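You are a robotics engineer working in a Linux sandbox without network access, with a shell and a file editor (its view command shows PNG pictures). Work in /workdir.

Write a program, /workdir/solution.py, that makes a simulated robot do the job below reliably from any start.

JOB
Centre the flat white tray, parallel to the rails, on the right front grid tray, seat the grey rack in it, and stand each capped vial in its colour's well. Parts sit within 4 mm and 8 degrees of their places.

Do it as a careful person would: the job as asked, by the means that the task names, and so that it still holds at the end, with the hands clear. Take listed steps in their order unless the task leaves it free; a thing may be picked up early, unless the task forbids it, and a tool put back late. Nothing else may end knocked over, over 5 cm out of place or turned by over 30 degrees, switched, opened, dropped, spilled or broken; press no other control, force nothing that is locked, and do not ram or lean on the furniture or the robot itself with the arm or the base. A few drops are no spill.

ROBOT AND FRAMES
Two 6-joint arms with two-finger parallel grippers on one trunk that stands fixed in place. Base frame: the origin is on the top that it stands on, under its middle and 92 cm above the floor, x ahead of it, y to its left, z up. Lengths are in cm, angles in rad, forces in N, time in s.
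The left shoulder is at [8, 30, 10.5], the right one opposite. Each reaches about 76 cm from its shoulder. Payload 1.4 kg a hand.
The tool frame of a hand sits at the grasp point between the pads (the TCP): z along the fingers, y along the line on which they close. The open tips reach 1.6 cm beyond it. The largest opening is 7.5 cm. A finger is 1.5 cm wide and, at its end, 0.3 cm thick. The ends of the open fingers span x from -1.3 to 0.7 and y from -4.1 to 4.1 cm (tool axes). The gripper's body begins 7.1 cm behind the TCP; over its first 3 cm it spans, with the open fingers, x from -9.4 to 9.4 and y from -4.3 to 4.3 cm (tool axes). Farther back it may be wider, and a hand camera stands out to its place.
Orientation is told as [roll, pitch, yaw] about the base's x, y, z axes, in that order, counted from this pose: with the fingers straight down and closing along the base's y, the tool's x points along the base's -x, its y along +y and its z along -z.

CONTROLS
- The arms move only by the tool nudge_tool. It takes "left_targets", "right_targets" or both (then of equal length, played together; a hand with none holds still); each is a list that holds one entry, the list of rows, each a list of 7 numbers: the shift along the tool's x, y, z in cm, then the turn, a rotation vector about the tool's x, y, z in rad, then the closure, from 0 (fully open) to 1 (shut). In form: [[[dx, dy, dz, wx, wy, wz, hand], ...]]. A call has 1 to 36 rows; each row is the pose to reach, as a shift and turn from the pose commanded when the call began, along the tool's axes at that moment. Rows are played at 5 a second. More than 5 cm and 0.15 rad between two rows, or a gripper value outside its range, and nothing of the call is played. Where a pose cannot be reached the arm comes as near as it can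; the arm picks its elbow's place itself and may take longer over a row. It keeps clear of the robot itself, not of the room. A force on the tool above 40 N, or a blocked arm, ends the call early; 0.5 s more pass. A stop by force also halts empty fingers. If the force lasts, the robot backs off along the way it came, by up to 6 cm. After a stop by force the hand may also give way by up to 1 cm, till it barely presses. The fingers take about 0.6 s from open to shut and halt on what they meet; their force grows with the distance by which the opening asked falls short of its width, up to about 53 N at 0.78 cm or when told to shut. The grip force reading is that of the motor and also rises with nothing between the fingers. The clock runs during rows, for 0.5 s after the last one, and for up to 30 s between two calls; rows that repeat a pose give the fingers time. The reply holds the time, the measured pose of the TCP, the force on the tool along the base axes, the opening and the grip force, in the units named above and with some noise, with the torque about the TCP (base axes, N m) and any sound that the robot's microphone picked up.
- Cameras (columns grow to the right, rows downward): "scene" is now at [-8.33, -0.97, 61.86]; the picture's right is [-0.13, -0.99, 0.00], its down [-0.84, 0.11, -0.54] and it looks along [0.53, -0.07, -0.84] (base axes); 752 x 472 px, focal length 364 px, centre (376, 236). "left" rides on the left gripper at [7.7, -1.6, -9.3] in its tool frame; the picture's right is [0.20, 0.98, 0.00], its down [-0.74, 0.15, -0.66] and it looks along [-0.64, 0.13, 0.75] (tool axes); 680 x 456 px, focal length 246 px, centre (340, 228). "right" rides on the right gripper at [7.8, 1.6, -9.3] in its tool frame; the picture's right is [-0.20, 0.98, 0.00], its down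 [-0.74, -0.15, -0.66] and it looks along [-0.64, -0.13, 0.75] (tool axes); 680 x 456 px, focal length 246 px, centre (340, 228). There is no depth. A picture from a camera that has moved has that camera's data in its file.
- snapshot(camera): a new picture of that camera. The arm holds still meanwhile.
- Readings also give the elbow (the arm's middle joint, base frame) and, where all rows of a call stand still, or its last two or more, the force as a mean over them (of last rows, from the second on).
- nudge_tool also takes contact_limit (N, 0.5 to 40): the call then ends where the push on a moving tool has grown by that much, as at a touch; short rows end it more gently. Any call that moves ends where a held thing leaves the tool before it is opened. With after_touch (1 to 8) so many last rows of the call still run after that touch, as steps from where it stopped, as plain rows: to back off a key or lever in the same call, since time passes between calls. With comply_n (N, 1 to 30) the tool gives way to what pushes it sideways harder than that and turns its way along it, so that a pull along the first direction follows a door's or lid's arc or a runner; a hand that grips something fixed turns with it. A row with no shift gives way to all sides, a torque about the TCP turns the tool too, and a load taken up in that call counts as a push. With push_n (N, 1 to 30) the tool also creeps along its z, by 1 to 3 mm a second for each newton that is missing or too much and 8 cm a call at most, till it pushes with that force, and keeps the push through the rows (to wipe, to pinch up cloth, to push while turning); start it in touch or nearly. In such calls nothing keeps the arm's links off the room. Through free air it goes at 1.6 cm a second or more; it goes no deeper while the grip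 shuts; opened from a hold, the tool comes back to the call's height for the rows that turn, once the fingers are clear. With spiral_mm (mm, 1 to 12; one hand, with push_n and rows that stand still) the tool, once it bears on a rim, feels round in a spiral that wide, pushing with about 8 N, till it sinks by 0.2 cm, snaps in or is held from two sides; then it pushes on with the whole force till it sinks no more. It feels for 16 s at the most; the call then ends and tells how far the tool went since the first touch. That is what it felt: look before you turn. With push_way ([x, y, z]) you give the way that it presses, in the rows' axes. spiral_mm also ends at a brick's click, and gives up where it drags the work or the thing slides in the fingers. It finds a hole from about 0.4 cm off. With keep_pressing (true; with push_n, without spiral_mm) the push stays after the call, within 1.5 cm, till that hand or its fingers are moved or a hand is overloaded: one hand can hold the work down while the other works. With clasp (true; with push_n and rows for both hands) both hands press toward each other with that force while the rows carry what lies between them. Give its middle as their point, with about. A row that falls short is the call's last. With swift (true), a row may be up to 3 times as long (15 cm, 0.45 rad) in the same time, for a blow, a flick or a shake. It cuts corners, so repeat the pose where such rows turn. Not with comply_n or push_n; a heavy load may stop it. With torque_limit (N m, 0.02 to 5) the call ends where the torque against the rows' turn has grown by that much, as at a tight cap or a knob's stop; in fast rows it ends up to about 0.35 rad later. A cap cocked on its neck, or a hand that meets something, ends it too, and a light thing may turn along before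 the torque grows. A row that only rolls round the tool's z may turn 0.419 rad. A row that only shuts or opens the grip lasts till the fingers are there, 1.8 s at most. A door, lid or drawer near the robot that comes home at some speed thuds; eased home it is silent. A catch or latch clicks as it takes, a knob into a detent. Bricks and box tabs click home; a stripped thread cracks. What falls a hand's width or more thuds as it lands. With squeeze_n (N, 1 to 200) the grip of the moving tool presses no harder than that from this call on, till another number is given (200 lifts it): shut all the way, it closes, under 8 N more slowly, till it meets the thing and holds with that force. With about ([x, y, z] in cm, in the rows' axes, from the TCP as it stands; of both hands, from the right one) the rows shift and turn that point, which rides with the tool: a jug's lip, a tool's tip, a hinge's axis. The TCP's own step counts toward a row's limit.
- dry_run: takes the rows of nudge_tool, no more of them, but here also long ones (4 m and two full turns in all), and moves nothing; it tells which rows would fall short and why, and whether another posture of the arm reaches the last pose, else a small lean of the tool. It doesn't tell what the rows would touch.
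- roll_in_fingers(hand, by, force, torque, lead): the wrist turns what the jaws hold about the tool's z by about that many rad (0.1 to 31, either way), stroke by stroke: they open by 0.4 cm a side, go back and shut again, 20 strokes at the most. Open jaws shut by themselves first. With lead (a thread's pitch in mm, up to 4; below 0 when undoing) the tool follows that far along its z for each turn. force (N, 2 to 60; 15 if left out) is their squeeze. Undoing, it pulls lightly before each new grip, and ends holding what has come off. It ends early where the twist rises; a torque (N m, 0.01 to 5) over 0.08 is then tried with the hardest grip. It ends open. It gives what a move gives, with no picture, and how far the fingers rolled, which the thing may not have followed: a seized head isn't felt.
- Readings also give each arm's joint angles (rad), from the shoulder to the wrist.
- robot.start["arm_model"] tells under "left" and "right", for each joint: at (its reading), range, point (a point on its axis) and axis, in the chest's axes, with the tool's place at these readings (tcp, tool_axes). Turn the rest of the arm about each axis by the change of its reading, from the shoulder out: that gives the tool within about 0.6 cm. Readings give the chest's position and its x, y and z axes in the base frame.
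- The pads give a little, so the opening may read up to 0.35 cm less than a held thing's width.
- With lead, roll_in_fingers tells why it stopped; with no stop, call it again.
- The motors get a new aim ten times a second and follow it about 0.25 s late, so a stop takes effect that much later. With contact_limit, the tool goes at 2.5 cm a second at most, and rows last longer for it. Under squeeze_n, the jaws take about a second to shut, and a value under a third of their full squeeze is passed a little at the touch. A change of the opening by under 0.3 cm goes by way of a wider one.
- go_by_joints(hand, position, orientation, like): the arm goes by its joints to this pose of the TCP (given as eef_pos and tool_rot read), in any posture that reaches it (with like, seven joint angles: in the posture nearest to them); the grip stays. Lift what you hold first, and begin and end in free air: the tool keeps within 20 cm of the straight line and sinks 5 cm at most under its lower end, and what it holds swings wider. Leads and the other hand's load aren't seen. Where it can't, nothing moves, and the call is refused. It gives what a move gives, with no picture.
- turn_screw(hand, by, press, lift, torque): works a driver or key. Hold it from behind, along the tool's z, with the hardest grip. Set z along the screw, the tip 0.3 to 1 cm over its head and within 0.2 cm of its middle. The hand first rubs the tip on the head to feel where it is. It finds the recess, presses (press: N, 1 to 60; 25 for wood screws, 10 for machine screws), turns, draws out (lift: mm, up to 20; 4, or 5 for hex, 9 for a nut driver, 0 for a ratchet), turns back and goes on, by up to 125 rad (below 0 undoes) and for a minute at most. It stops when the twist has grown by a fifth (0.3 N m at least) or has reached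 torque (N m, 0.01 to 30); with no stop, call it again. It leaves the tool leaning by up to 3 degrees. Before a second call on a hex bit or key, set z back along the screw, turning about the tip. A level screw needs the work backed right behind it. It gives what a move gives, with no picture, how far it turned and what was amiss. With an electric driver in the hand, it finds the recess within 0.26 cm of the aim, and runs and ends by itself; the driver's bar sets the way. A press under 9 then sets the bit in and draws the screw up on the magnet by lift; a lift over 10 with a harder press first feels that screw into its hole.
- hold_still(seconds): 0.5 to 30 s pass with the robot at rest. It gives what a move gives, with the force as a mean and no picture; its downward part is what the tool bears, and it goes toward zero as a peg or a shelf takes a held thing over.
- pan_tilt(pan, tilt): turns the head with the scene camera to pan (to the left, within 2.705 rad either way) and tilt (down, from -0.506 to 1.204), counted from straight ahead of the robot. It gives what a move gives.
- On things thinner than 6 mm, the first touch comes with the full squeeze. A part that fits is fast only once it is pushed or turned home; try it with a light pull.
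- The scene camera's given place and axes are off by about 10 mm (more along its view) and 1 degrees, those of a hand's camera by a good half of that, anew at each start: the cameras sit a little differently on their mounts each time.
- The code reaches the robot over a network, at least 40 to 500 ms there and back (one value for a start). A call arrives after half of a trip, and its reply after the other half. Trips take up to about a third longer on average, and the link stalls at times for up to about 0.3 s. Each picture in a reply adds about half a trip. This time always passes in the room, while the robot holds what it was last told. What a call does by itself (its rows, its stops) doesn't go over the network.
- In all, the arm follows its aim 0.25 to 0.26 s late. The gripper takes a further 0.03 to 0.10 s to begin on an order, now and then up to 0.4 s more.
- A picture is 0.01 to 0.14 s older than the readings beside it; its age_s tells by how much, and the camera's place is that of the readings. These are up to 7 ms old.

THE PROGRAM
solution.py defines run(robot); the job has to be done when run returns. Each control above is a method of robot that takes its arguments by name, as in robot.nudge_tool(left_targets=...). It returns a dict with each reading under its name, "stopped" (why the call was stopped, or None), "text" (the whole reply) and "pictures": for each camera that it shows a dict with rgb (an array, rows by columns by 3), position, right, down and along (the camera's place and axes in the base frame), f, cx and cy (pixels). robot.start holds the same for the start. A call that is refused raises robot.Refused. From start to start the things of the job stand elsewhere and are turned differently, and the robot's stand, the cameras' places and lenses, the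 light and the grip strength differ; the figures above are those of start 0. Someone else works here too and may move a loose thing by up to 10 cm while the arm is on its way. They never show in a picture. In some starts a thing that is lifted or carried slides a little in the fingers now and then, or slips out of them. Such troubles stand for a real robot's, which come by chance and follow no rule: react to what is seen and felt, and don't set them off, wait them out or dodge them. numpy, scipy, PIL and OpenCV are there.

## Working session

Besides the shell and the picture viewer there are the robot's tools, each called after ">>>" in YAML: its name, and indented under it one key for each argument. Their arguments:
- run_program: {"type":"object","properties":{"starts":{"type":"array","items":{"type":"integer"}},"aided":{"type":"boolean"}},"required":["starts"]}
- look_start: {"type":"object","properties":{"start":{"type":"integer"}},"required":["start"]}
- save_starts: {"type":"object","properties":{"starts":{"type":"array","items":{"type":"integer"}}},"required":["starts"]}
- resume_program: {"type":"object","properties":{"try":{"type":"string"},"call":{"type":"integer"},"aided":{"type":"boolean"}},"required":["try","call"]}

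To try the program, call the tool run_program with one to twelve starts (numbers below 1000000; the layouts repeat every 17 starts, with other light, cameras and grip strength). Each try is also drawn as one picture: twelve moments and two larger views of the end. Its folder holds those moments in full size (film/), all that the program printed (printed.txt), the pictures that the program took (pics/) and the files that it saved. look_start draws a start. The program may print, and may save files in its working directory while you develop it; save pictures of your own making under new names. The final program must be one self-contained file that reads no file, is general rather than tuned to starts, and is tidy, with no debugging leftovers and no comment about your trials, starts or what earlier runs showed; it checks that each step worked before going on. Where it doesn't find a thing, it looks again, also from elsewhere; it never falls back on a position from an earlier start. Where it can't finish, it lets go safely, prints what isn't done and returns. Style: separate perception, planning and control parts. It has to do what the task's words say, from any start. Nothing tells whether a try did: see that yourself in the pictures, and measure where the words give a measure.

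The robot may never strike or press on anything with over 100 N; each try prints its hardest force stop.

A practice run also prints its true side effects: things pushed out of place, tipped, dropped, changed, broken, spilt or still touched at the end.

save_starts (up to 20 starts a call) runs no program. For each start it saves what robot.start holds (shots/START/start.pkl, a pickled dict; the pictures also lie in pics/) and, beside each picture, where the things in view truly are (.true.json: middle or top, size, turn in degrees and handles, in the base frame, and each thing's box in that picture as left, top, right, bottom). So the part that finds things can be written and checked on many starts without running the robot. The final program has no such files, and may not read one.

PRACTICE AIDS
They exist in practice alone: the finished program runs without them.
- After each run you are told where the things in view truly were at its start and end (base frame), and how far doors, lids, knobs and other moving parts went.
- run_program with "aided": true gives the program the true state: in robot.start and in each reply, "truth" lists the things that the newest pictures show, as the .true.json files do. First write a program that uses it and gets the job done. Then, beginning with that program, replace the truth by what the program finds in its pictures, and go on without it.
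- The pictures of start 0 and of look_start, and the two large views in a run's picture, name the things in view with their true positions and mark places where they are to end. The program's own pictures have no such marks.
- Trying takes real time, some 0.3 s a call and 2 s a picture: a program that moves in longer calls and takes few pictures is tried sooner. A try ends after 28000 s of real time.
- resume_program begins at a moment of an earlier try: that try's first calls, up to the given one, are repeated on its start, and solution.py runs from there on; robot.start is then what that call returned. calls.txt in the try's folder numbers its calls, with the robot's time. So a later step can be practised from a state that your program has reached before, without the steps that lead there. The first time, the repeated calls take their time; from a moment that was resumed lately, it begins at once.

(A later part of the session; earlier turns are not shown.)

```bash
cd /workdir/dev; cat parts/h_model.py parts/i_plan.py
```

```text
# ======================================================================================================
# Planning
# ======================================================================================================

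class ArmModel:
    """An arm's kinematics: as its motors read it in the robot's frame, and as it truly lies in the station.

    The two differ by the errors: the base's pose, the joints' offsets, their sag under weight, the tool's pose.
    """

    ERROR_SPREAD = np.r_[2.2, 2.2, 0.7, 0.02, 0.02, 0.03, 0.03, 0.03, 0.04, 0.06, 0.06, 0.06,
                         loose(3e-4, 7e-4), loose(0.12, 0.007)]
    ERROR_LEFT = loose(0.07, 0.003)
    ELBOW_RANGE = (0.55, 2.7)

    def __init__(self, given, chest):
        self.used = length(np.array(given["axis"])) > 0.5
        self.home, ends, points, axes = (np.array(given[key])[self.used] for key in ("at", "range", "point", "axis"))
        self.points, self.axes = points + chest, unit(axes)
        self.home_tool = pose(np.add(given["tcp"], chest), true_axes(given["tool_axes"]))
        self.stops = ends[:, 0] + 0.01, ends[:, 1] - 0.01
        self.lowest, self.highest = ends[:, 0] + 0.035, ends[:, 1] - 0.035
        self.lowest[2], self.highest[2] = self.ELBOW_RANGE
        self.lowest[4], self.highest[4] = self.lowest[4] + 0.4, self.highest[4] - 0.4
        self.robot = np.eye(4)
        self.errors = np.zeros(len(self.ERROR_SPREAD))

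    def margins(self, joints):
        return np.minimum(joints - self.lowest, self.highest - joints)

    def chain(self, joints):
        """The tool's pose as read, and a point on each joint's axis and that axis, all in the robot's frame."""
        frame, points, axes = np.eye(4), [], []
        for point, axis, angle in zip(self.points, self.axes, joints - self.home):
            points.append(apply(frame, point))
            axes.append(frame[:3, :3] @ axis)
            rotation = turn(angle * axis)
            frame = frame @ pose(point - rotation @ point, rotation)
        return frame @ self.home_tool, np.array(points), np.array(axes)

    def read(self, joints):
        return self.chain(joints)[0]

    def bends(self, joints, errors):
        """By how much each joint truly stands beyond its reading."""
        tool, points, axes = self.chain(joints)
        levers = (np.cross(UP, apply(tool, GRIPPER_CENTRE) - points) * axes).sum(1)
        return errors[6:12] + errors[12:18] * levers

    def tool(self, joints, errors=None):
        """The tool's true pose."""
        errors = self.errors if errors is None else errors
        return self.robot @ offset(errors[:6]) @ self.read(joints + self.bends(joints, errors)) @ offset(errors[18:])

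    def joints_reading(self, read, joints, lowest=-np.inf, highest=np.inf):
        """The joint angles near the given ones that come closest to this pose as read."""
        weights = loose(1.0, 6.0)
        for _ in range(14):
            tool, points, axes = self.chain(joints)
            slopes = np.c_[np.cross(axes, tool[:3, 3] - points), axes] * weights
            wanted = change_between(tool, read) * weights
            for _ in range(2):
                step = np.linalg.solve(slopes @ slopes.T + 0.01 * np.eye(6), slopes @ wanted)
                slopes[(joints <= lowest) & (step < 0) | (joints >= highest) & (step > 0)] = 0
            joints = np.clip(joints + step / max(1, abs(step).max() / 0.5), lowest, highest)
            if abs(step).max() < 2e-4:
                break
        return joints

    def nearest_joints(self, tool, near=None):
        """The joint angles within the limits that truly bring the tool closest to this pose."""
        read = inverse(self.robot @ offset(self.errors[:6])) @ tool @ inverse(offset(self.errors[18:]))
        if near is None:
            x, y, _ = apply(read, WRIST_POINT) - self.points[0]
            near = self.home + self.axes[:, 2] * (np.arctan2(y, x), 0, 0, 0, 0, wrapped(yaw_of(read) - np.arctan2(y, x)))
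        for _ in range(2):
            bends = self.bends(near, self.errors)
            near = self.joints_reading(read, near + bends, self.lowest + bends, self.highest + bends) - bends
        return near

    def joints_for(self, tool, near=None):
        """The joint angles that truly bring the tool to this pose, or None where it is out of reach."""
        joints = self.nearest_joints(tool, near)
        return joints if gap(self.tool(joints), tool) < 0.05 else None

    def learn(self, sightings):
        """Fit the errors to (joints, true tool pose, its covariance). Returns each one's miss in units of noise."""
        scales = [np.linalg.inv(np.linalg.cholesky(doubt + np.diag(self.ERROR_LEFT ** 2))) for _, _, doubt in sightings]

        def residuals(errors):
            return np.array([scale @ change_between(self.tool(joints, errors), tool)
                             for (joints, tool, _), scale in zip(sightings, scales)])

        trust = np.full((len(sightings), 1), 0.1)
        for scale in (30, 15, 8, 4, 3, 3):
            self.errors, _ = solve(lambda x: (trust * residuals(x)).ravel(), self.errors, self.ERROR_SPREAD, 2, 4.0)
            trust = 1 / np.hypot(1, length(residuals(self.errors))[:, None] / scale)
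        return length(residuals(self.errors))


# --- Clearance and paths ------------------------------------------------------------------------------

def cloud(hulls, count=6):
    """Points along the lines between the corners of convex bodies."""
    return np.concatenate([np.linspace(a, b, count) for hull in hulls for a, b in itertools.combinations(hull, 2)])


@functools.lru_cache(maxsize=None)
def hand_cloud(opening):
    camera = list(itertools.product((5.0, 10.8), (-3.8, 3.8), (-7.4, -13)))
    wrist = list(itertools.product((-8.4, -0.4), (-4, 4), (-11, -22)))
    return cloud(gripper_hulls(opening) + [camera, wrist])


def bench_up_to(height):
    return Solid(pose(-10 * UP), (200, 200), 10 + height, 0)


def fixtures(robot, shoulders, grids):
    """What stands fast: the bench and what bounds its free stretch, the grid trays, the robot's trunk and arm bases."""
    return ([bench_up_to(0), Solid(pose((np.mean(BENCH_X), BENCH_Y[0] - 22, 0)), (18, 20), PANEL_TOP, 0),
             Solid(pose((0, BENCH_Y[1] + 50, 0)), (100, 50), 100, 0),
             Solid(robot, (0, 0), 60, 3.5), Solid(robot, (0, 0), 5, 5.5)]
            + [Solid(robot @ pose((x, y, 0)), *shape) for x, y, _ in shoulders for shape in ARM_BASE]
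            + [Solid(grid, GRID_HALF, GRID_TOP, 0) for grid in grids])


def free_spots(thing, middle, solids):
    """Poses on the bench with room for a thing, the roomy ones near the given y first. A vial that has fallen over
    may also be laid there, with its cap toward the robot."""
    points = cloud([thing.corners()]) * (1, 1, 0) + UP
    spots = [pose((x, middle + y, 0)) for x in BENCH_X[1] - np.array([5, 9, 13]) for y in range(-24, 25, 4)]
    rooms = [clearance(apply(spot, points), [solid for solid in solids if solid.pose[2, 3] > -1]) for spot in spots]
    merits = [min(room, 6) - 0.15 * abs(spot[1, 3] - middle) for spot, room in zip(spots, rooms)]
    spots = [spots[i] for i in np.argsort(merits)[::-1] if rooms[i] > 2.2][:8]
    laid = [spot @ lying(VIAL_RADIUS * UP, yaw) @ pose(VIAL_TOP / 2 * UP) for spot in spots[:4] for yaw in (3.1, 3.7, 2.5)]
    return spots + laid * int(lean_of(thing.pose) > 1)


def eased(count):
    """Shares of a way, from its start to its end, that begin and end gently."""
    shares = np.linspace(0, 1, int(count) + 3)
    return shares ** 2 * (3 - 2 * shares)


def line(model, joints, end, step=2.0):
    """Joint angles that lead the tool straight to a pose."""
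    start, path = model.tool(joints), [joints]
    for share in eased(gap(start, end, 25) / step)[1:]:
        path.append(model.nearest_joints(moved(start, share * change_between(start, end)), path[-1]))
    return path


def sweep(model, start, end):
    """Joint angles that swing the arm to another posture while the tool's height and lean change evenly."""
    first, last, path = model.tool(start), model.tool(end), []
    for share in eased(max(gap(first, last, 30) / 2.4, abs(end - start).max() / 0.08)):
        joints, level = start + share * (end - start), first[2] + share * (last[2] - first[2])
        tool = model.tool(joints)
        tool = moved(tool, np.r_[0, 0, 0, np.cross(tool[:3, :3] @ unit(level[:3]), UP)])
        path.append(model.nearest_joints(at_height(tool, level[3]), joints))
    return path


def route(model, start, end, points, solids):
    """A path up, across and down to another posture, just high enough for these points of the tool to pass."""
    options = []
    for height in np.arange(8, 22, 1.5):
        up, down = (line(model, joints, raised(model.tool(joints), max(0, height - model.tool(joints)[2, 3])))
                    for joints in (start, end))
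        across = sweep(model, up[-1], down[-1])
        room = min(clearance(apply(model.tool(joints), points), solids + [bench_up_to(VIAL_TOP)]) for joints in across)
        options.append((room - 0.01 * height, up + across + down[::-1]))
        if room > 1.8:
            break
    return max(options, key=lambda option: option[0])[1]


# --- Postures for looking -----------------------------------------------------------------------------

def tool_axes(yaw, tilt):
    """Fingers down, turned by yaw, and leaning toward the camera's side by tilt."""
    return turn(np.radians(yaw) * UP) @ FINGERS_DOWN @ turn((0, np.radians(tilt), 0))


def parking_posture(outward):
    """Joint angles with the hand raised, and swung by this share of the whole way out to the arm's own side."""
    return np.array([-1.3 * outward, 0.2, 1.35, 1.45, np.pi / 2, 0])


def widest_parking(model, solids):
    postures = [parking_posture(outward) for outward in np.linspace(1, 0, 11)]
    return next((joints for joints in postures
                 if clearance(apply(model.tool(joints), hand_cloud(FULL_OPENING)), solids) > 4), postures[-1])


def overview_postures(model, point, solids):
    """Joint angles at which the hand camera looks down on a point, those square to the rails and steep first."""
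    options = sorted(itertools.product((0, -20, 20, -45, 45, -80, 80), (-10, -25, -40), (2.5, -1)),
                     key=lambda option: abs(option[0]) - 0.5 * option[1])
    tools = [pose(point, tool_axes(yaw, tilt)) @ pose((-ahead, 0, -12)) for yaw, tilt, ahead in options]
    postures = [model.joints_for(tool) for tool in tools if clearance(apply(tool, hand_cloud(FULL_OPENING)), solids) > 1.5]
    return [joints for joints in postures if joints is not None]


def calibration_postures(model, grids, solids, count):
    """Joint angles, as unlike each other as may be, at which the hand camera sees a front grid tray."""
    options = []
    for grid, yaw, tilt, distance in itertools.product(grids[:2], range(-100, 101, 20), (5, -25), (-2, 8, 16, 24)):
        tool = grid @ flat_pose(0, 0, 13, np.radians(yaw)) @ pose((-distance, 0, 0), tool_axes(0, tilt))
        if tool[0, 3] < 2 and clearance(apply(tool, hand_cloud(FULL_OPENING)), solids) > 3:
            options.append(model.joints_for(tool))
    options = np.array([joints for joints in options if joints is not None and model.margins(joints).min() > 0.06])
    if len(options) < count:
        return list(options)
    chosen = [options[length(options - options.mean(0)).argmin()]]
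    while len(chosen) < count:
        chosen.append(options[length((options[:, None] - chosen) * (2, 1, 1, 1, 1, 0.7)).min(1).argmax()])
    return sorted(chosen, key=lambda joints: yaw_of(model.tool(joints)))


# --- Grips --------------------------------------------------------------------------------------------

def grip_at(x, y, tips, yaw, tilt):
    """The tool's pose in a thing's frame, with the pads over (x, y) and the fingertips' lowest corner at tips."""
    height = tips + 0.8 * np.cos(np.radians(tilt)) + 0.72 * abs(np.sin(np.radians(tilt)))
    return pose((x, y, height), tool_axes(yaw, tilt)) @ pose(-0.8 * UP)


def grips_across(places, tips):
    """Grips across a long thing, with their costs."""
    return [(0.03 * abs(tilt) + 0.4 * abs(y), grip_at(x, y, tips, yaw, tilt)) for x in places
            for y in (0, -2.5, 2.5, -5, 5, -8, 8, -11, 11) for yaw in (90, -90) for tilt in range(-40, 21, 10)]


def grips_around(tips):
    """Grips on a vial, with their costs. Those at about 50 degrees can take it lying and stand it up; those
    beyond can only turn it as it lies."""
    return [(0.0006 * (tilt + 5) ** 2 + 0.1 * max(0, abs(tilt + 15) - 15),
             grip_at(0, 0, tips + 0.25 * (abs(tilt) > 45), 0, tilt))
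            for tilt in (0, -10, -20, -30, -40, 35, -48, 52, -90, 90, -115)]


# How a kind of thing is handled: its grips, the turns that leave it unchanged, the openings at which the fingers hold
# it, the openings for taking and leaving it, the squeeze, how far the hand must rise to be clear of it, and
# how deep it sinks into its place. The tray is too wide for the fingers, so they pinch one of its long walls.
Handling = namedtuple("Handling", "grips spins widths taking leaving squeeze rise depth")
HANDLING = {
    Tray: Handling(grips_across((-3.675, 3.675), 0.45), [np.eye(4)], (0.6, 2.3), 4.2, 4.2, 200, 2.1, 0.0),
    Rack: Handling(grips_across((0,), 1.0), [np.eye(4)], (4.15, 4.95), 6.1, 6.0, 200, 2.3, TRAY_LEDGE - TRAY_FLOOR),
    Vial: Handling(grips_around(WELL_DEPTH + 0.45), [flat_pose(0, 0, 0, yaw) for yaw in np.radians(range(0, 360, 15))],
                   (1.6, 2.75), 4.4, 3.4, 30, 3.8, WELL_DEPTH)}

# A move. The open fingers may come down off the grip's middle by aside, opened that much wider on either side.
Plan = namedtuple("Plan", "cost arm grip aside start goal")


def stance_cost(model, tool, opening, rise, solids):
    """How awkward it is to work with the tool at this pose; infinite where it cannot be done. The very tips of the
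    fingers need no room."""
    points = hand_cloud(opening)
    room = clearance(apply(tool, points[points[:, 2] < 1.1]), solids)
    low = model.joints_for(tool) if room > 0.3 else None
    high = model.joints_for(raised(tool, rise), low) if low is not None else None
    if high is None:
        return np.inf
    strain = np.maximum(0, (0.2, 0.2, 0.45, 0.2, 0.2, 0.2) - model.margins(high))
    return 3 * max(0, 1.5 - room) ** 2 + 10 * strain @ strain


def leaving_spins(model, handling, goal, grip, solids):
    """The spins, with their costs, by which a thing in this grip can be left at a goal, best first."""
    spins = [(stance_cost(model, goal @ spin @ grip, handling.leaving, handling.rise, solids), spin)
             for spin in handling.spins]
    return sorted((entry for entry in spins if entry[0] < np.inf), key=lambda entry: entry[0])


def taking_stance(handling, plan):
    """The pose of the open hand in the thing's frame, and its opening."""
    return plan.grip @ pose((0, plan.aside, 0)), handling.taking + 2 * abs(plan.aside)


def plan_moves(arms, thing, start, start_solids, goal, goal_solids):
    """The moves by which a thing can be taken from one pose to another, best first. Grips like those that have
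    failed count as worse."""
    plans, handling = [], HANDLING[type(thing)]
    sidestep = min(1.0, (FULL_OPENING - handling.taking) / 2)
    for arm, (grip_cost, grip) in itertools.product(arms, handling.grips):
        taking = [stance_cost(arm.model, start @ spin @ grip, handling.taking, handling.rise, start_solids)
                  for spin in handling.spins]
        if min(taking) < np.inf:
            plans += [Plan(grip_cost + cost + last_cost + 0.5 * abs(side), arm, first @ grip, side * sidestep,
                           start, goal @ last @ inverse(first))
                      for last_cost, last in leaving_spins(arm.model, handling, goal, grip, goal_solids)[:1]
                      for first, cost in zip(handling.spins, taking) if cost < np.inf for side in (0, 1, -1)]
    plans.sort(key=lambda plan: plan.cost + sum(0.4 for grip in thing.failed_grips if gap(grip, plan.grip) < 3))
    for plan in plans:
        stance, opening = taking_stance(handling, plan)
        if stance_cost(plan.arm.model, start @ stance, opening, handling.rise, start_solids) < np.inf:
            yield plan
```

```bash
cd /workdir; ls runs/021_start45 runs/021_start45/film 2>/dev/null | head -30; awk '$1>=225 && $1<420' runs/021_start45/trace.txt | cut -c1-170 | head -70
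```

```text
runs/021_start45:
calls.txt
film
film.png
pics
printed.txt
solution.py
trace.txt

runs/021_start45/film:
00_0s.png
01_310s.png
02_928s.png
03_2125s.png
04_3563s.png
05_4853s.png
06_7322s.png
07_9469s.png
08_11628s.png
09_14280s.png
10_16657s.png
11_19635s.png
229 pick right yellow vial 30/0 [0. 0.] 1.0 0.7 ====
232 locate True yellow [-33.53 1.31 -0.05 -0.07 -0.04 0. ] (69, 0.81) T [-33.5 1.3] z2.6 f0.0 y-10 t0
233 reach 0.12 [0.03 0.09 0.06]
234 track True yellow [-33.5 1.27 -0.13 -0.03 -0.05 -0. ] (72, 0.83) T [-33.5 1.3] z2.6 f0.0 y-10 t0
235 !!!! Setback: the right arm did not get there: out of reach
237 search yellow vial
241 locate True yellow [-33.47 1.41 -0.04 0. -0.08 0. ] (71, 0.84) T [-33.5 1.3] z2.6 f0.0 y-10 t0
243 pick right green vial 75/-10 [-0.04 -0.13] 0.0 0.0 ====
245 locate True green [-31.48 15.89 -0.06 -0.19 -0.02 -0. ] (77, 0.89) T [-31.4 15.8] z2.6 f0.0 y63 t0
247 reach 0.12 [ 0.04 -0.03 0.05]
248 track True green [-31.47 15.91 -0.16 -0.14 -0.28 0. ] (82, 0.87) T [-31.4 15.8] z2.6 f0.0 y63 t0
249 lower True [-0.05 0.15 -0. ] z 3.59 [0.9, 1.0, -0.1]
250 track True green [-31.48 15.91 -0.14 -0.08 -0.28 0. ] (75, 0.8) T [-31.4 15.8] z2.6 f0.0 y63 t0
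251 grasp 2.35
252 follow_held green [-31.55 15.91 -0.13 -0.22 -0.24 0. ] (47, 0.6) T [-31.4 15.8] z2.6 f0.0 y63 t0
254 reach 0.3 [-0.09 0.11 0.04]
255 follow_held green [-31.64 16.04 2.91 0.15 -0.29 0.01] (43, 0.56) T [-31.6 15.9] z5.7 f3.1 y63 t0
259 follow_held green [ 0.22 -2.52 8.12 0.68 -0.09 -104.55] (39, 0.51) T [ 0. -2.4] z10.9 f8.2 y-41 t1
259 carry -30/-10
260 follow_held green [ 0.22 -2.52 8.12 0.67 -0.06 -104.55] (40, 0.52) T [ 0. -2.4] z10.9 f8.2 y-41 t1
260 track True grey [ 0.18 -0.18 3.36 -0.01 -0.35 0.55] (248, 1.0) T [ 0.1 -0.1] z4.5 f3.3 y1 t0
261 reach 0.15 [0.05 0.03 0.06]
262 follow_held green [ 0.02 -2.26 6.43 -0.48 2.23 -104.4 ] (56, 0.71) T [ 0.1 -2.3] z9.2 f6.5 y-41 t1
262 track True grey [ 0.14 -0.16 3.35 -0.1 -0.37 0.59] (238, 1.0) T [ 0.1 -0.1] z4.5 f3.3 y1 t0
263 reach 0.08 [ 0.02 -0.02 0.09]
264 lower True [-0.05 0.03 0.01] z 8.54 [-2.3, -1.0, -0.7]
265 lower True [-0.04 -0.05 0.06] z 7.64 [-0.3, 0.0, 1.3]
269 track True grey [ 0.18 -0.17 3.37 -0.05 -0.51 0.55] (240, 1.0) T [ 0.1 -0.1] z4.5 f3.3 y1 t0
269 locate True green [ 0.28 -2.57 3.98 0.03 -0.1 -104.27] (51, 0.94) T [ 0.2 -2.4] z6.7 f4.1 y-41 t0
269 judge green vial True
269 !!!! Setback: no hand can take it from where it is
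271 search blue vial
276 !!!! Setback: the left arm did not get there: out of reach
276 search blue vial
278 !!!! Setback: the left arm did not get there: out of reach
278 search blue vial
280 !!!! Setback: the left arm did not get there: out of reach
280 search blue vial
282 !!!! Setback: the left arm did not get there: out of reach
282 search blue vial
284 !!!! Setback: the left arm did not get there: out of reach
284 search blue vial
286 !!!! Setback: the left arm did not get there: out of reach
286 search blue vial
288 !!!! Setback: the left arm did not get there: out of reach
288 search blue vial
290 !!!! Setback: the left arm did not get there: out of reach
290 search blue vial
292 !!!! Setback: the left arm did not get there: out of reach
292 search blue vial
294 !!!! Setback: the left arm did not get there: out of reach
294 search blue vial
296 !!!! Setback: the left arm did not get there: out of reach
296 search blue vial
298 !!!! Setback: the left arm did not get there: out of reach
298 search blue vial
300 !!!! Setback: the left arm did not get there: out of reach
300 search blue vial
302 !!!! Setback: the left arm did not get there: out of reach
302 search blue vial
304 !!!! Setback: the left arm did not get there: out of reach
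304 search blue vial
306 !!!! Setback: the left arm did not get there: out of reach
306 search blue vial
308 !!!! Setback: the left arm did not get there: out of reach
308 search blue vial
310 !!!! Setback: the left arm did not get there: out of reach
310 search blue vial
312 !!!! Setback: the left arm did not get there: out of reach
312 search blue vial
```

```bash
cd /workdir; sed -n '268,284p' runs/021_start45/calls.txt | cut -c1-420; ls runs/021_start45/pics | tail -8; awk '$1<225' runs/021_start45/trace.txt | grep -E "pick|!!!!|search|set_down" | cut -c1-150
```

```text
268 568.4 s nudge_tool
269 568.5 s snapshot
270 579.4 s nudge_tool
271 582.1 s nudge_tool
272 589.3 s nudge_tool
273 589.4 s dry_run
274 589.6 s dry_run
275 589.7 s dry_run
276 597.8 s nudge_tool
277 600.1 s nudge_tool
278 602.4 s nudge_tool
279 604.7 s nudge_tool
280 607.0 s nudge_tool
281 609.3 s nudge_tool
282 611.5 s nudge_tool
283 613.8 s nudge_tool
284 616.0 s nudge_tool
299_right.json
299_right.png
300_right.json
300_right.png
302_right.json
302_right.png
309_right.json
309_right.png
45 search white tray
51 pick right white tray -90/-1 [3.67 0. ] 0.0 1.1 ====
81 pick right white tray -90/0 [3.67 0. ] 0.0 1.4 ====
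114 pick right grey rack -85/20 [ 0. -0.27] 0.0 0.7 ====
147 pick right red vial 0/-20 [-0.27 0. ] 0.0 0.1 ====
173 pick right orange vial 150/-20 [ 0.24 -0.14] 0.0 0.1 ====
```

View /workdir/runs/021_start45/film.png

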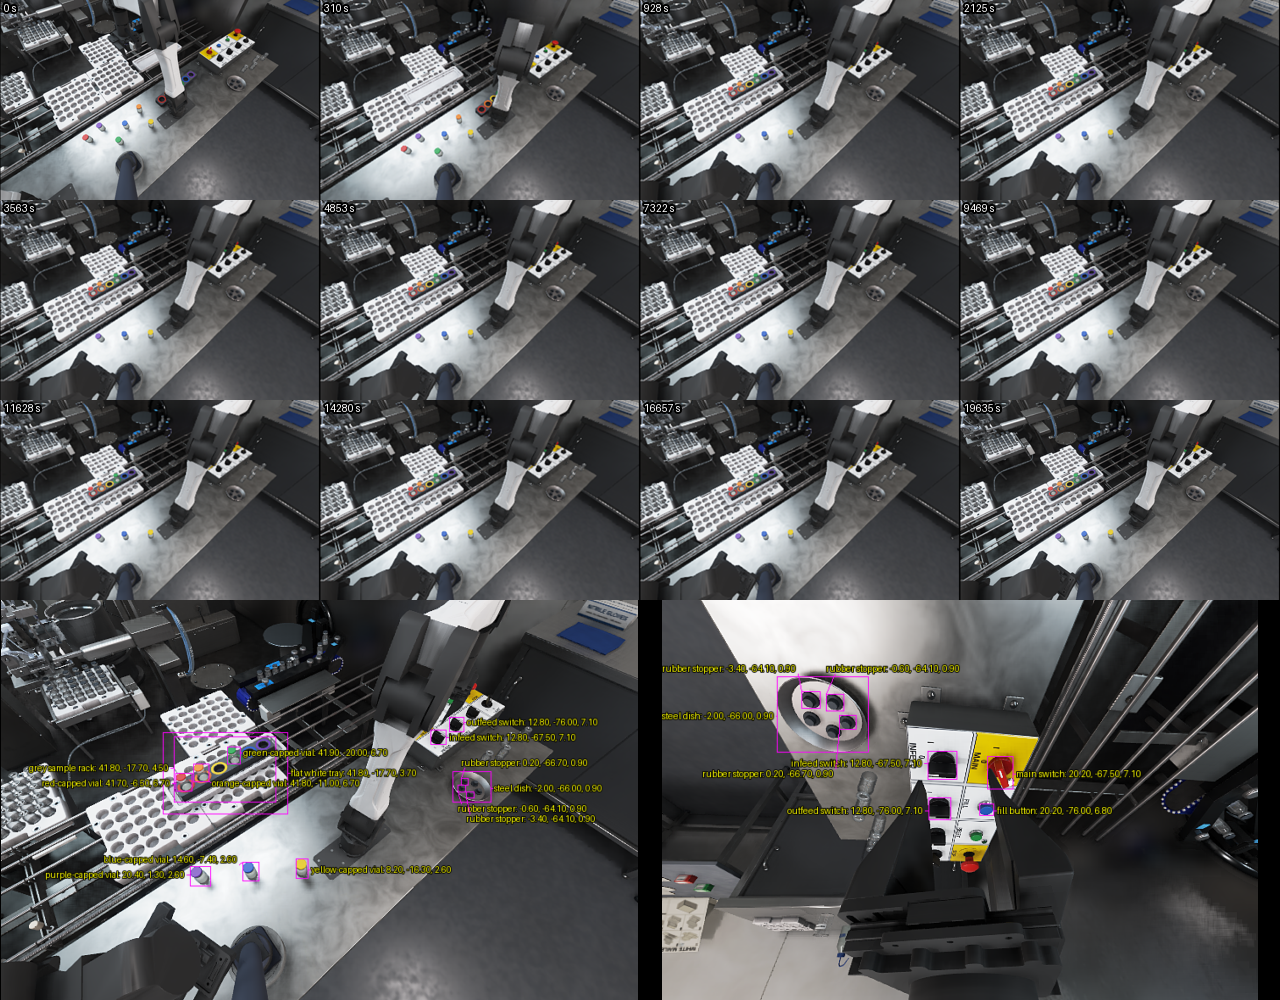

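```bash
cd /workdir; awk '$1<272' runs/021_start45/trace.txt | grep -E "blue|purple" | cut -c1-170; ls runs/021_start45/pics | grep png | awk '{printf "%s ", $1}' | tail -c 500; echo; cat dev/parts/f_things.py
```

```text
271 search blue vial
right.png 156_right.png 160_right.png 161_right.png 165_right.png 178_right.png 182_right.png 184_right.png 187_right.png 189_right.png 192_right.png 195_right.png 196_right.png 198_right.png 206_right.png 212_right.png 214_right.png 216_right.png 218_right.png 221_right.png 225_right.png 226_right.png 228_right.png 238_right.png 270_right.png 272_right.png 280_right.png 284_right.png 287_right.png 289_right.png 291_right.png 295_right.png 299_right.png 300_right.png 302_right.png 309_right.png 
# --- The hand's own fingers ---------------------------------------------------------------------------

def straight_edge(start, end, brighter, count):
    start, end = np.array(start, float), np.array(end, float)
    return outline(np.linspace(start, end, count + 2)[1:-1], unit(end - start), np.array(brighter, float))


def open_fingers_outline():
    y = FULL_OPENING / 2 + 0.03
    finger = np.concatenate([
        straight_edge((0.72, y + 0.23, 1.6), (0.87, y + 0.64, -1.31), (0, 1, 0), 10),
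        straight_edge((0.87, y + 0.64, -1.31), (1.07, y + 2.155, -5.4), (0, 1, 0), 20),
        straight_edge((0.72, y, 1.6), (0.72, y + 0.23, 1.6), UP, 3),
        straight_edge((0.72, y, 1.6), (-0.6, y, 1.6), UP, 5),
        straight_edge((-1.776, y, 0), (-4.172, y, -3.5), (-1, 0, 1), 25)])
    return np.concatenate([finger, finger * (1, -1, 1)]) - 0.08 * UP


def find_mount(views, nominal):
    """A hand camera's true pose in the tool frame, from the open fingers' outline in several pictures, or None."""
    view, image, model = views[0], np.mean([view.grey for view in views], 0), open_fingers_outline()
    tool = view.camera @ inverse(nominal)
    view.set_gripper([])

    def contrast(shift):
        profiles = edge_profiles(image, view.project(apply(tool, model[::2] + shift)), 4)[2]
        return np.tanh((profiles[:, -1] - profiles[:, 0]) / 30).mean()

    shift = np.zeros(3)
    for step, count in ((0.3, 8), (0.1, 4)):
        shift = max(shift + step * np.array(list(itertools.product(range(-count, count + 1), repeat=3))), key=contrast)
    fit = fit_pose(view, lambda frame, reach: find_edges(view, image, model, frame, reach, 8),
                   Belief(tool @ pose(shift), loose(0.6, 0.012)))
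    return inverse(fit.pose) @ view.camera if fit.share > 0.6 else None


# --- White tray ---------------------------------------------------------------------------------------

def tray_outline(eye):
    """The tray's edges that show from this point of its frame: the rim's outside and the walls facing the eye."""
    steps = [(TRAY_HALF, 0.02, TRAY_TOP - 0.03, -1), (TRAY_INNER_HALF, 0, TRAY_TOP - 0.03, 1),
             (TRAY_INNER_HALF, 0, TRAY_LEDGE, -1), (TRAY_POCKET_HALF, 0, TRAY_LEDGE, 1),
             (TRAY_POCKET_HALF, 0, TRAY_FLOOR, -1)]
    lines = []
    for (half, inset, height, brighter), axis, sign in itertools.product(steps, (0, 1), (-1, 1)):
        out, along = sign * np.eye(3)[axis], np.eye(3)[1 - axis] * (half[1 - axis] - 0.7)
        middle = out * (half[axis] - inset) + height * UP
        line = straight_edge(middle - along, middle + along, brighter * out, 14 if axis else 36)
        lines.append(line if half is TRAY_HALF else line[unit(eye - line[:, 0]) @ out < -0.25])
    return np.concatenate(lines)


def fit_tray(view, belief, bodies):
    def edges_at(frame, reach):
        return find_edges(view, view.grey, tray_outline(apply(inverse(frame), view.eye)), frame, reach, 7, bodies)

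    return fit_pose(view, edges_at, belief)


def tray_guesses(view, centre, half, yaws, cell=0.25):
    """Level poses around a point at which the picture shows a plain bright oblong of the tray's size, best first."""
    def mean_over(image, size, shift=(0, 0)):
        blurred = cv2.blur(image, (int(size[1] / cell) | 1, int(size[0] / cell) | 1))
        return np.roll(blurred, (-round(shift[0] / cell), -round(shift[1] / cell)), (0, 1))

    (a, b), guesses = TRAY_HALF, []
    for yaw in yaws:
        image, valid, points = view.from_above(view.grey, raised(flat_pose(*centre, yaw), TRAY_TOP),
                                               (half + a, half + b), cell)
        valid = cv2.erode(valid.astype(np.float32), np.ones((5, 5)))
        across, along = [np.tanh((np.roll(image, -2, axis) - np.roll(image, 2, axis)) / 40) * valid for axis in (0, 1)]
        score = sum(-sign * (0.3 * mean_over(across, (0, 2 * b - 2), (sign * a, 0))
                             + 0.2 * mean_over(along, (2 * a - 2, 0), (0, sign * b))) for sign in (-1, 1))
        score -= mean_over((image < 110) * valid + abs(along), (2 * a - 1, 2 * b - 6))
        guesses += [(score[tuple(at)], flat_pose(*points[tuple(at)][:2], centre[2], yaw))
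                    for at in peaks(score, 9, 0.1)[:2]]
    return [guess for _, guess in sorted(guesses, key=lambda entry: -entry[0])[:4]]


# --- Rack ---------------------------------------------------------------------------------------------

def fit_rack(view, belief, bodies):
    rings = [(view.tint(colour), np.r_[circles(well, RING_RADII[0], 24), circles(well, RING_RADII[1], 32, -1)])
             for colour, well in WELLS.items()]

    def edges_at(frame, reach):
        return joined(find_edges(view, tint, ring, frame, reach, 12, bodies) for tint, ring in rings)

    return fit_pose(view, edges_at, belief)


def rack_guesses(view, centre, half, cell=0.2):
    """The level pose around a point, if any, at which the picture shows the row of coloured rings."""
    radius = np.hypot(*np.mgrid[-12:13, -12:13]) * cell
    ring, hole = (radius > RING_RADII[0]) & (radius < RING_RADII[1]), radius < 0.9
    kernel = (ring / ring.sum() - 0.4 * hole / hole.sum()).astype(np.float32)
    responses = {}
    for colour in HUES:
        image, valid, points = view.from_above(view.coloured(colour), pose(centre + RACK_TOP * UP), (half + 14,) * 2, cell)
        responses[colour] = cv2.filter2D(image * valid, -1, kernel)
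    yaws = np.radians(np.arange(-180, 180, 1.5))
    ways = np.c_[-np.sin(yaws), np.cos(yaws)]
    best, best_score = [], 1.2
    for colour, response in responses.items():
        for at in peaks(response, 11, 0.3)[:3]:
            middles = at - ways * WELLS[colour][1] / cell
            score = sum(sample(responses[other], (middles + ways * well[1] / cell)[None, :, ::-1])[0]
                        for other, well in WELLS.items())
            if score.max() > best_score:
                place = points[0, 0, :2] + cell * middles[score.argmax()]
                best, best_score = [flat_pose(*place, centre[2], yaws[score.argmax()])], score.max()
    return best


# --- Vials --------------------------------------------------------------------------------------------

def rims(drum, eye, count):
    """Of a drum's two rims as seen from a point: what shows of them, and the part of that on its silhouette."""
    ways = np.tile(compass(count), (2, 1))
    both = circles([drum.low * UP, drum.high * UP], drum.radius, count, -1)
    side_shows = ((eye - both[:, 0]) * ways).sum(1) > 0
    face_shows = np.repeat([eye[2] < drum.low, eye[2] > drum.high], count)
    return both[side_shows | face_shows], both[side_shows != face_shows]


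def fit_vial(view, colour, belief, bodies):
    """Fit a vial, first by its cap's colour and then by all its rims."""
    tint, tones = view.tint(colour), 16 * np.sqrt(view.rgb + 10)

    def edges_at(frame, reach):
        eye = apply(inverse(frame), view.eye)
        groups = [find_edges(view, tint, rims(CAP, eye, 40)[1], frame, reach, 6, bodies)]
        if reach < 5:
            head, crimp = apply(frame, cylinder(CAP.radius, CRIMP.low, CAP.high)), rims(CRIMP, eye, 28)[0]
            groups += [find_edges(view, tones, crimp[crimp[:, 0, 2] < CRIMP.high], frame, reach, 7, bodies),
                       find_edges(view, tones, rims(CAKE, eye, 28)[0], frame, reach, 7, [head, *bodies])]
        return joined(groups)

    return fit_pose(view, edges_at, belief)


Patch = namedtuple("Patch", "place span area hue")


def patches(view, mask, height):
    """A mask's patches, with the place, the widest span and the level area that they would have at this height."""
    _, labels, stats, middles = cv2.connectedComponentsWithStats(mask.astype(np.uint8))
    found = []
    for label in 1 + np.flatnonzero(stats[1:, 4] >= 8):
        place, beside, below = view.on_level(middles[label] + [[0, 0], [1, 0], [0, 1]], height)
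        rays = view.rays(cv2.convexHull(cv2.findNonZero((labels == label).astype(np.uint8))).reshape(-1, 2))
        found.append(Patch(place, length(rays - rays[:, None]).max() * length(place - view.eye),
                           stats[label, 4] * length(np.cross(beside - place, below - place)),
                           np.median(wrapped(view.hsv[..., 0][labels == label] - 150, 360)) + 150))
    return found


def cap_places(view, colour, height, rack):
    """Where a cap of this colour may be at this height. The rack's rings have the same colours."""
    caps = [patch.place for patch in patches(view, view.coloured(colour), height)
            if 0.7 < patch.span / (2 * CAP.radius) < 1.35]
    over_rack = view.on_level(view.project(np.reshape(caps, (-1, 3))), RACK_TOP, rack)
    return list(itertools.compress(caps, length(over_rack - WELLS[colour]) > RING_RADII[1] + 0.3))


def lying(cap, yaw):
    """The pose of a vial that lies on its side with its cap at this point."""
    return flat_pose(*cap, yaw) @ pose((-CAP_MIDDLE, 0, 0), turn((0, np.pi / 2, 0)))


def find_caps(view, bodies):
    """Poses of the vials that stand on the bench beside these bodies, by colour, from an overview."""
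    caps = [patch for patch in patches(view, view.vivid(), CAP_MIDDLE) if 1.2 < patch.area < 10
            and BENCH_X[0] < patch.place[0] < -GRID_HALF[0] and BENCH_Y[0] < patch.place[1] < BENCH_Y[1]
            and view.shows(view.on_level(view.project([patch.place]), 0), bodies)]
    off_hue = np.reshape([abs(cap.hue - hue) for cap in caps for hue in HUES.values()], (-1, len(HUES)))
    doubt = np.reshape([0.1 * abs(cap.place[1] - 10) + 2 * abs(cap.area - 5) for cap in caps], (-1, 1))
    pairs = zip(*linear_sum_assignment(np.where(off_hue < 20, off_hue + doubt, 100)))
    return {list(HUES)[j]: pose(caps[i].place - CAP_MIDDLE * UP) for i, j in pairs if off_hue[i, j] < 20}
```

```bash
cd /workdir/dev; cat parts/c_geom.py parts/d_view.py; cat util.py
```

```text
class Trouble(Exception):
    """A step did not go as planned."""


class OutOfReach(Trouble):
    """The robot, which keeps clear of itself, cut a move short."""


def turn(vector):
    return cv2.Rodrigues(np.array(vector, float))[0]


def turn_vector(matrix):
    return Rotation.from_matrix(matrix[:3, :3]).as_rotvec()


def true_axes(rows):
    """The rotation nearest to three rounded axes."""
    return Rotation.from_matrix(np.transpose(rows)).as_matrix()


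def pose(position=(0, 0, 0), axes=np.eye(3)):
    matrix = np.eye(4)
    matrix[:3, :3], matrix[:3, 3] = axes, position
    return matrix


def flat_pose(x, y, z, yaw):
    return pose((x, y, z), turn(yaw * UP))


def inverse(frame):
    return pose(-frame[:3, :3].T @ frame[:3, 3], frame[:3, :3].T)


def apply(frame, points):
    return np.asarray(points, float) @ frame[:3, :3].T + frame[:3, 3]


def moved(frame, change):
    """The frame shifted by change[:3] and turned about its own origin by change[3:], along the outer axes."""
    return pose(frame[:3, 3] + change[:3], turn(change[3:]) @ frame[:3, :3])


def offset(change):
    return pose(change[:3], turn(change[3:]))


def change_between(start, end):
    return np.r_[end[:3, 3] - start[:3, 3], turn_vector(end[:3, :3] @ start[:3, :3].T)]


def gap(start, end, lever=8.0):
    """How far two poses lie apart; their turn counts as seen at the end of a lever."""
    change = change_between(start, end)
    return max(length(change[:3]), lever * length(change[3:]))


def raised(frame, height):
    return pose(frame[:3, 3] + height * UP, frame[:3, :3])


def at_height(frame, height):
    return raised(frame, height - frame[2, 3])


def yaw_of(frame):
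    return np.arctan2(-frame[0, 1], frame[1, 1])


def lean_of(frame):
    return np.arccos(np.clip(frame[2, 2], -1, 1))


def wrapped(angle, period=2 * np.pi):
    return (angle + period / 2) % period - period / 2


def length(vectors):
    return np.linalg.norm(vectors, axis=-1)


def unit(vectors):
    return vectors / (length(vectors)[..., None] + 1e-12)


def compass(count):
    angles = (np.arange(count) + 0.5) * 2 * np.pi / count
    return np.c_[np.cos(angles), np.sin(angles), np.zeros(count)]


def solve(residuals, start, spread, rounds=3, robust=2.0):
    """Robust least squares of residuals given in units of their noise, with a prior of zero +- spread on the
    unknowns. Returns the unknowns and the information that the residuals alone give on them."""
    x = np.array(start, float)
    prior = np.diag(1 / np.square(spread))
    for _ in range(rounds):
        r = residuals(x)
        slopes = np.stack([(residuals(x + step) - r) / 1e-5 for step in 1e-5 * np.eye(len(x))], 1)
        weighted = slopes.T / (1 + (r / robust) ** 2)
        information = weighted @ slopes
        x -= np.linalg.solve(information + prior, weighted @ r + prior @ x)
    return x, information


def box(half, top):
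    return np.array(list(itertools.product((-half[0], half[0]), (-half[1], half[1]), (0, top))), float)


def cylinder(radius, low, high):
    return np.concatenate([radius * compass(10) + height * UP for height in (low, high)])


def clearance(points, solids):
    """The least distance of the points from the solids."""
    least = np.inf
    for solid in solids:
        local = apply(inverse(solid.pose), points)
        beside = length(np.maximum(abs(local[:, :2]) - solid.half, 0)) - solid.radius
        above = np.maximum(local[:, 2] - solid.top, -local[:, 2])
        least = min(least, np.hypot(np.maximum(beside, 0), np.maximum(above, 0)).min())
    return least


def gripper_hulls(opening):
    """Corners of the convex pieces of the fingers and the gripper's body, in the tool frame."""
    sections = [(1.6, -0.7, 0.72, 0.23), (-1.3, -2.7, 0.87, 0.64), (-5.4, -5.6, 1.07, 2.15), (-7.1, -9.4, 1.15, 2.2)]
    rings = [[(x, opening / 2 + y, z) for x in (far, near) for y in (0, thickness)]
             for z, far, near, thickness in sections]
    fingers = [np.array(a + b) * (1, side, 1) for a, b in zip(rings, rings[1:]) for side in (-1, 1)]
    return fingers + [np.array(list(itertools.product((-9.4, 1.1), (-5.5, 5.5), (-6.7, -11))))]


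# ======================================================================================================
# Perception
# ======================================================================================================

def sample(image, pixels):
    """Interpolated values of an image at a two-dimensional array of pixels."""
    pixels = np.clip(pixels, -9999, 9999).astype(np.float32)
    return cv2.remap(image, pixels[..., 0], pixels[..., 1], cv2.INTER_LINEAR, borderMode=cv2.BORDER_REPLICATE)


def peaks(score, size, least):
    """Rows and columns of the local maxima of a score, best first."""
    found = np.argwhere((score >= cv2.dilate(score, np.ones((size, size)))) & (score > least))
    return found[np.argsort(-score[tuple(found.T)])]


class View:
    """A picture and the pose of its camera."""

    def __init__(self, picture):
        self.rgb = cv2.GaussianBlur(np.asarray(picture["rgb"], np.float32), (0, 0), 0.6)
        self.grey = self.rgb.mean(2)
        lit = (self.grey > 70) & (self.rgb.max(2) < 245)
        if lit.any():
            cast = np.median(self.rgb[lit] / self.grey[lit, None], 0)
            self.rgb = np.minimum(self.rgb / cast, 255 / cast.max())
        self.hsv = cv2.cvtColor(self.rgb, cv2.COLOR_RGB2HSV)
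        self.gripper, self.covered = [], np.zeros(self.grey.shape, np.uint8)
        self.camera = pose(picture["position"], true_axes([picture["right"], picture["down"], picture["along"]]))
        self.focal = picture["f"]
        self.centre = np.array([picture["cx"], picture["cy"]]) - 0.5

    @property
    def eye(self):
        return self.camera[:3, 3]

    def tint(self, colour):
        """How far each pixel departs from grey toward this colour."""
        return self.rgb @ np.cos(np.radians(HUES[colour] - np.array([0, 120, 240]))).astype(np.float32)

    def vivid(self):
        chroma = self.hsv[..., 1] * self.hsv[..., 2]
        return chroma > np.clip(0.27 * self.hsv[..., 2], 24, 40)

    def coloured(self, colour):
        slack = 15 if HUES[colour] < 90 else 21
        return self.vivid() & (abs(wrapped(self.hsv[..., 0] - HUES[colour], 360)) < slack)

    def project(self, points):
        local = apply(inverse(self.camera), points)
        return local[..., :2] / np.maximum(local[..., 2:], 0.05) * self.focal + self.centre

    def rays(self, pixels):
        slopes = (np.asarray(pixels, float) - self.centre) / self.focal
        return unit(np.concatenate([slopes, np.ones_like(slopes[..., :1])], -1) @ self.camera[:3, :3].T)

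    def on_level(self, pixels, height, frame=np.eye(4)):
        """Where the rays through these pixels meet the plane z = height of a frame, in that frame."""
        eye, rays = apply(inverse(frame), self.eye), self.rays(pixels) @ frame[:3, :3]
        return eye + rays * (height - eye[2]) / np.minimum(rays[..., 2:], -0.01)

    def frames(self, pixels, margin):
        """Which pixels lie in the picture."""
        return ((pixels >= margin) & (pixels < np.array(self.grey.shape[::-1]) - margin)).all(-1)

    def hides(self, points, bodies):
        """Which points lie in or behind one of the convex bodies, each given by its corners."""
        hidden = np.zeros(len(points), bool)
        for faces in (ConvexHull(corners).equations for corners in bodies):
            rates = (points - self.eye) @ faces[:, :3].T + 1e-12
            shares = (0.12 - faces @ np.r_[self.eye, 1]) / rates
            hidden |= np.where(rates < 0, shares, 0).max(1) < np.where(rates > 0, shares, 1).min(1)
        return hidden

    def shows(self, points, bodies=()):
        """Which points lie in the picture, hidden neither by the gripper nor by these bodies."""
        return self.frames(self.project(points), 4) & ~self.hides(points, self.gripper + list(bodies))

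    def set_gripper(self, bodies):
        self.gripper, self.covered = bodies, np.zeros_like(self.covered)
        for corners in bodies:
            ahead = corners[(corners - self.eye) @ self.camera[:3, 2] > 0.5]
            cv2.fillConvexPoly(self.covered, cv2.convexHull(self.project(ahead).round().astype(np.int32)), 1)
        self.covered = cv2.dilate(self.covered, np.ones((7, 7)))

    def move_by(self, frame):
        self.camera, self.gripper = frame @ self.camera, [apply(frame, corners) for corners in self.gripper]

    def from_above(self, image, frame, half, cell):
        """An image of this view laid on the xy plane of a frame, where it is valid, and the points of its cells."""
        x, y = np.meshgrid(np.arange(-half[0], half[0], cell), np.arange(-half[1], half[1], cell), indexing="ij")
        points = apply(frame, np.stack([x, y, np.zeros_like(x)], -1))
        pixels = self.project(points)
        valid = self.frames(pixels, 0) & (sample(self.covered, pixels) == 0)
        return sample(image.astype(np.float32), pixels), valid, points


def outline(points, along, brighter):
    """Samples of an edge. Each is three points: on the edge, a little along it, a little to its brighter side."""
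    return np.stack(np.broadcast_arrays(points, points + 0.02 * along, points + 0.02 * brighter), -2).reshape(-1, 3, 3)


def circles(centres, radius, count, outward=1):
    ways = compass(count)
    return outline(np.reshape(centres, (-1, 1, 3)) + radius * ways, np.cross(UP, ways), outward * ways)


def edge_profiles(image, pixels, reach):
    """Cuts across a projected outline: its normals, the offsets along them, and the image's values there."""
    along = unit(pixels[:, 1] - pixels[:, 0])
    normals = np.c_[along[:, 1], -along[:, 0]]
    normals *= np.where(((pixels[:, 2] - pixels[:, 0]) * normals).sum(1) < 0, -1, 1)[:, None]
    offsets = np.arange(-reach - 1.5, reach + 1.6, 0.5)
    return normals, offsets, sample(image, pixels[:, :1] + normals[:, None] * offsets[:, None])


def steepest_rise(offsets, profiles):
    """For each profile the offset and height of its clearest rise, favouring those near the middle. In colour, a
    change of any kind counts as a rise."""
    rise = profiles[:, 4:] - profiles[:, :-4]
    rise = rise if rise.ndim == 2 else length(rise)
    before, here, after, offsets = rise[:, :-2], rise[:, 1:-1], rise[:, 2:], offsets[3:-3]
    heights = np.where((here >= before) & (here > after), here, 0)
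    best = np.arange(len(here)), (heights * (1 - 0.5 * (offsets / offsets[-1]) ** 2)).argmax(1)
    bend = np.minimum(before[best] + after[best] - 2 * here[best], -1e-6)
    return offsets[best[1]] + np.clip(0.25 * (before[best] - after[best]) / bend, -0.25, 0.25), heights[best]


Edges = namedtuple("Edges", "points pixels normals sought")
Fit = namedtuple("Fit", "pose information agreeing share")

# A pose, by how much it may be shifted along and turned about the axes of a frame that rides on it, and within how
# many pixels its edges are sought in each round.
Belief = namedtuple("Belief", "pose spread about reaches", defaults=[np.eye(4), (7.5, 4.5, 2.5, 2)])
NEAR_REACHES, FAR_REACHES = (4, 2.5, 2), (14, 8, 4, 2.5, 2)


def find_edges(view, image, model, frame, reach, least, bodies=()):
    """Match a model's outline at this pose to rises in an image within reach pixels, except behind the bodies."""
    model = model[view.shows(apply(frame, model[:, 0]), bodies)]
    if not len(model):
        return Edges(np.zeros((0, 3)), np.zeros((0, 2)), np.zeros((0, 2)), 0)
    pixels = view.project(apply(frame, model))
    normals, offsets, profiles = edge_profiles(image, pixels, reach)
    shifts, heights = steepest_rise(offsets, profiles)
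    found = heights > least
    return Edges(model[found, 0], (pixels[:, 0] + normals * shifts[:, None])[found], normals[found], len(model))


def joined(groups):
    points, pixels, normals, sought = zip(*groups)
    return Edges(np.concatenate(points), np.concatenate(pixels), np.concatenate(normals), sum(sought))


def misses(view, edges, frame):
    """By how many pixels the model at this pose misses its edges."""
    return ((view.project(apply(frame, edges.points)) - edges.pixels) * edges.normals).sum(1)


def fit_pose(view, edges_at, belief):
    """Refine a belief on the edges that edges_at(pose, reach) finds."""
    def frame(x):
        return belief.pose @ belief.about @ offset(x) @ inverse(belief.about)

    change = np.zeros(6)
    for reach in belief.reaches:
        edges = edges_at(frame(change), reach)
        change, information = solve(lambda x: misses(view, edges, frame(x)), change, belief.spread, robust=0.3 * reach)
    agreeing = int((abs(misses(view, edges, frame(change))) < 0.9).sum())
    return Fit(frame(change), information, agreeing, agreeing / max(edges.sought, 1))


def resting(shift, yaw):
    """The spread of the pose of a thing that rests on a level support."""
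    return np.array([shift, shift, 0.1, 0.006, 0.006, yaw])


def loose(shift, angle):
    return np.repeat([shift, angle], 3)


import pickle,json,glob,time,sys
from sol import *
np.set_printoptions(precision=2,suppress=True,linewidth=200)
def start(i): return pickle.load(open(f'/workdir/shots/{i}/start.pkl','rb'))
def truth(i):
    T={}
    for c in('left','right','scene'):
        for t in json.load(open(f'/workdir/shots/{i}/pics/000_{c}.true.json'))['things']: T[t['name'].split()[0].split('-')[0]]=t
    return T
def tpose(t): return flat_pose(t['centre'][0],t['centre'][1],t['foot_top_z'][0],np.radians(t['yaw']+90))
def log(name): return pickle.load(open(f'/workdir/runs/{name}/log.pkl','rb'))
def read_pose(r,h): return pose(r[h+'_eef_pos'],Rotation.from_euler('xyz',r[h+'_tool_rot']).as_matrix()@FINGERS_DOWN)
def deg(c): return np.r_[c[:3],np.degrees(c[3:])]
def save(ims,cols=2,out='/workdir/pics/a.png'):
    h=max(i.shape[0] for i in ims);w=max(i.shape[1] for i in ims)
    M=np.zeros((h*((len(ims)+cols-1)//cols),w*cols,3),np.uint8)
    for j,i in enumerate(ims):
        if i.ndim==2:i=np.dstack([i]*3)
        M[j//cols*h:j//cols*h+i.shape[0],j%cols*w:j%cols*w+i.shape[1]]=np.clip(i,0,255)
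    cv2.imwrite(out,M[...,::-1])
def dots(im,px,col,s=1):
    for u,v in np.reshape(px,(-1,2)):
        u,v=int((u+.5)*s),int((v+.5)*s)
        if 0<=u<im.shape[1]-1 and 0<=v<im.shape[0]-1: im[v:v+2,u:u+2]=col
def top(v,frame,half,cell):
    _,_,P=v.from_above(v.grey,frame,half,cell); px=v.project(P); return (sample(v.rgb,px)*(v.shows(px,0)*.5+.5)[...,None])[::-1,::-1].copy()
from PIL import Image
def full_log(name):
    import os
    run=sorted(glob.glob(f'/workdir/runs/{name}*'))[0]
    st,calls=pickle.load(open(run+'/log.pkl','rb')); fs=sorted((f for f in glob.glob(run+'/pics/*.png') if not f.split('/')[-1].startswith('000')),key=lambda f:int(f.split('/')[-1].split('_')[0])); k=0
    for n,kw,r in calls:
        if not isinstance(r,str):
            for c,p in r['pictures'].items():
                if k<len(fs) and fs[k].endswith(c+'.png'): p['rgb']=np.array(Image.open(fs[k]).convert('RGB')); p['file']=fs[k]
                k+=1
    return st,calls
```

```bash
cd /workdir/dev; ls ../runs/021_start45/pics | grep scene; cat ../runs/021_start45/pics/$(ls ../runs/021_start45/pics | grep scene.json | tail -1); awk '$1<=52' ../runs/021_start45/trace.txt | cut -c1-200; cat t30.py
```

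```text
000_scene.json
000_scene.png
008_scene.json
008_scene.png
069_scene.json
069_scene.png
{"position": [-9.94, -5.11, 62.06], "right": [-0.6438, -0.7652, 0.0], "down": [-0.6358, 0.535, -0.5564], "along": [0.4257, -0.3582, -0.8309], "f": 326.8, "cx": 376.0, "cy": 236.0, "age_s": 0.041}25 learn [1. 1.5 1.1 1.2 1.1 2.4 1.4 1.3 1.1] [ 1.41 1.05 -0.1 ] [ 0.2 -0.6 -0.3 -0.1 0.5 -0.2 1. -0.6 2.1]
25 learn [1. 1.5 1.1 1.3 1.1 2.3 1.4 1.2 1.1] [ 1.45 1.05 -0.08] [ 0.2 -0.6 -0.3 -0.1 0.5 -0.1 1. -0.6 2.1]
45 learn [1.7 1.5 1.4 1.7 1.9 1.4 1.5 4. 0.7] [0.07 0.76 0.09] [-0.1 -0.9 -0.4 -0.4 1. -0. -2.1 -0.2 -3.3]
45 learn [1.4 1.9 1.4 1.7 1.9 1.4 1.4 3.8 0.7] [0.06 0.77 0.07] [-0.1 -0.9 -0.4 -0.4 1. -0. -2.1 -0.2 -3.3]
45 search white tray
51 pick right white tray -90/-1 [3.67 0. ] 0.0 1.1 ====
"""regression of find / follow_held / survey on logged runs"""
from replay import *
import os
def events(name):
    p=f'/workdir/dev/ev_{name}.pkl'
    if os.path.exists(p): return pickle.load(open(p,'rb'))
    src=open(sorted(glob.glob(f'/workdir/runs/{name}*'))[0]+'/solution.py').read().split('# ---- development only')[0]
    ns={'__name__':'old'}; exec(src,ns); R=Replay(name); ev=[]
    for m in('find','follow_held','track'):
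        def w(m=m,f=getattr(ns['Station'],m)):
            def g(s,view,thing,*a):
                i=max(j for j in range(R.n) if R.log[j][0]=='snapshot'); cam=R.log[i][1]['camera']; arm=getattr(job,cam) if cam!='scene' else None
                e=dict(kind=m,by=sys._getframe(1).f_code.co_name,call=R.n,name=thing.name,file=R.log[i][2]['pictures'][cam]['file'],pic={k:v for k,v in R.log[i][2]['pictures'][cam].items() if k!='rgb'},camera=view.camera.copy(),gripper=view.gripper,args=a,
                  tool=arm and view.camera@inverse(arm.mount),width=arm and arm.width,truth=dict(R.truth),hand=cam,grids=s.grids,poses=[None if getattr(t,'lost',0) else t.pose for t in s.things])
                r=f(s,view,thing,*a); e['result']=r if m=='find' else thing.pose; ev.append(e); return r
            return g
        setattr(ns['Station'],m,w())
    try: job=ns['Job'](R); ns['print']=lambda *a: None; job.do()
    except Done as e: print(e)
    pickle.dump(ev,open(p,'wb')); return ev
def station_of(e):
    s=Station(); s.grids=e['grids']
    for t,p in zip(s.things,e['poses']):
        if p is not None: t.pose,t.lost=p,False
    return s,next(t for t in s.things if t.name==e['name'])
def tr(e):
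    t=e['truth'].get({'white':'flat'}.get(e['name'].split()[0],e['name'].split()[0])); return t and (np.array(t['centre'])-[*e['truth']['central']['centre'][:2],0],t['tilt'])
def d(T): return None if T is None else deg(change_between(np.eye(4),T))
if __name__=='__main__':
  for name in sys.argv[1:]:
    t0=time.time(); E=events(name); t1=time.time()
    for e in E:
        s,t=station_of(e); v=view_of(e); r=getattr(s,e['kind'])(v,t,*e['args']); r=r if e['kind']=='find' else t.pose; o=e['result']
        if (r is None)!=(o is None) or r is not None and max(length(apply(r,[(0,0,0),(0,0,t.top)])-apply(o,[(0,0,0),(0,0,t.top)])))>0.25:
            print(name,e['call'],e['kind'],e['by'],e['hand'],e['name'],'old',d(o),'new',d(r),tr(e))
    print(name,len(E),round(t1-t0),round(time.time()-t1))
```

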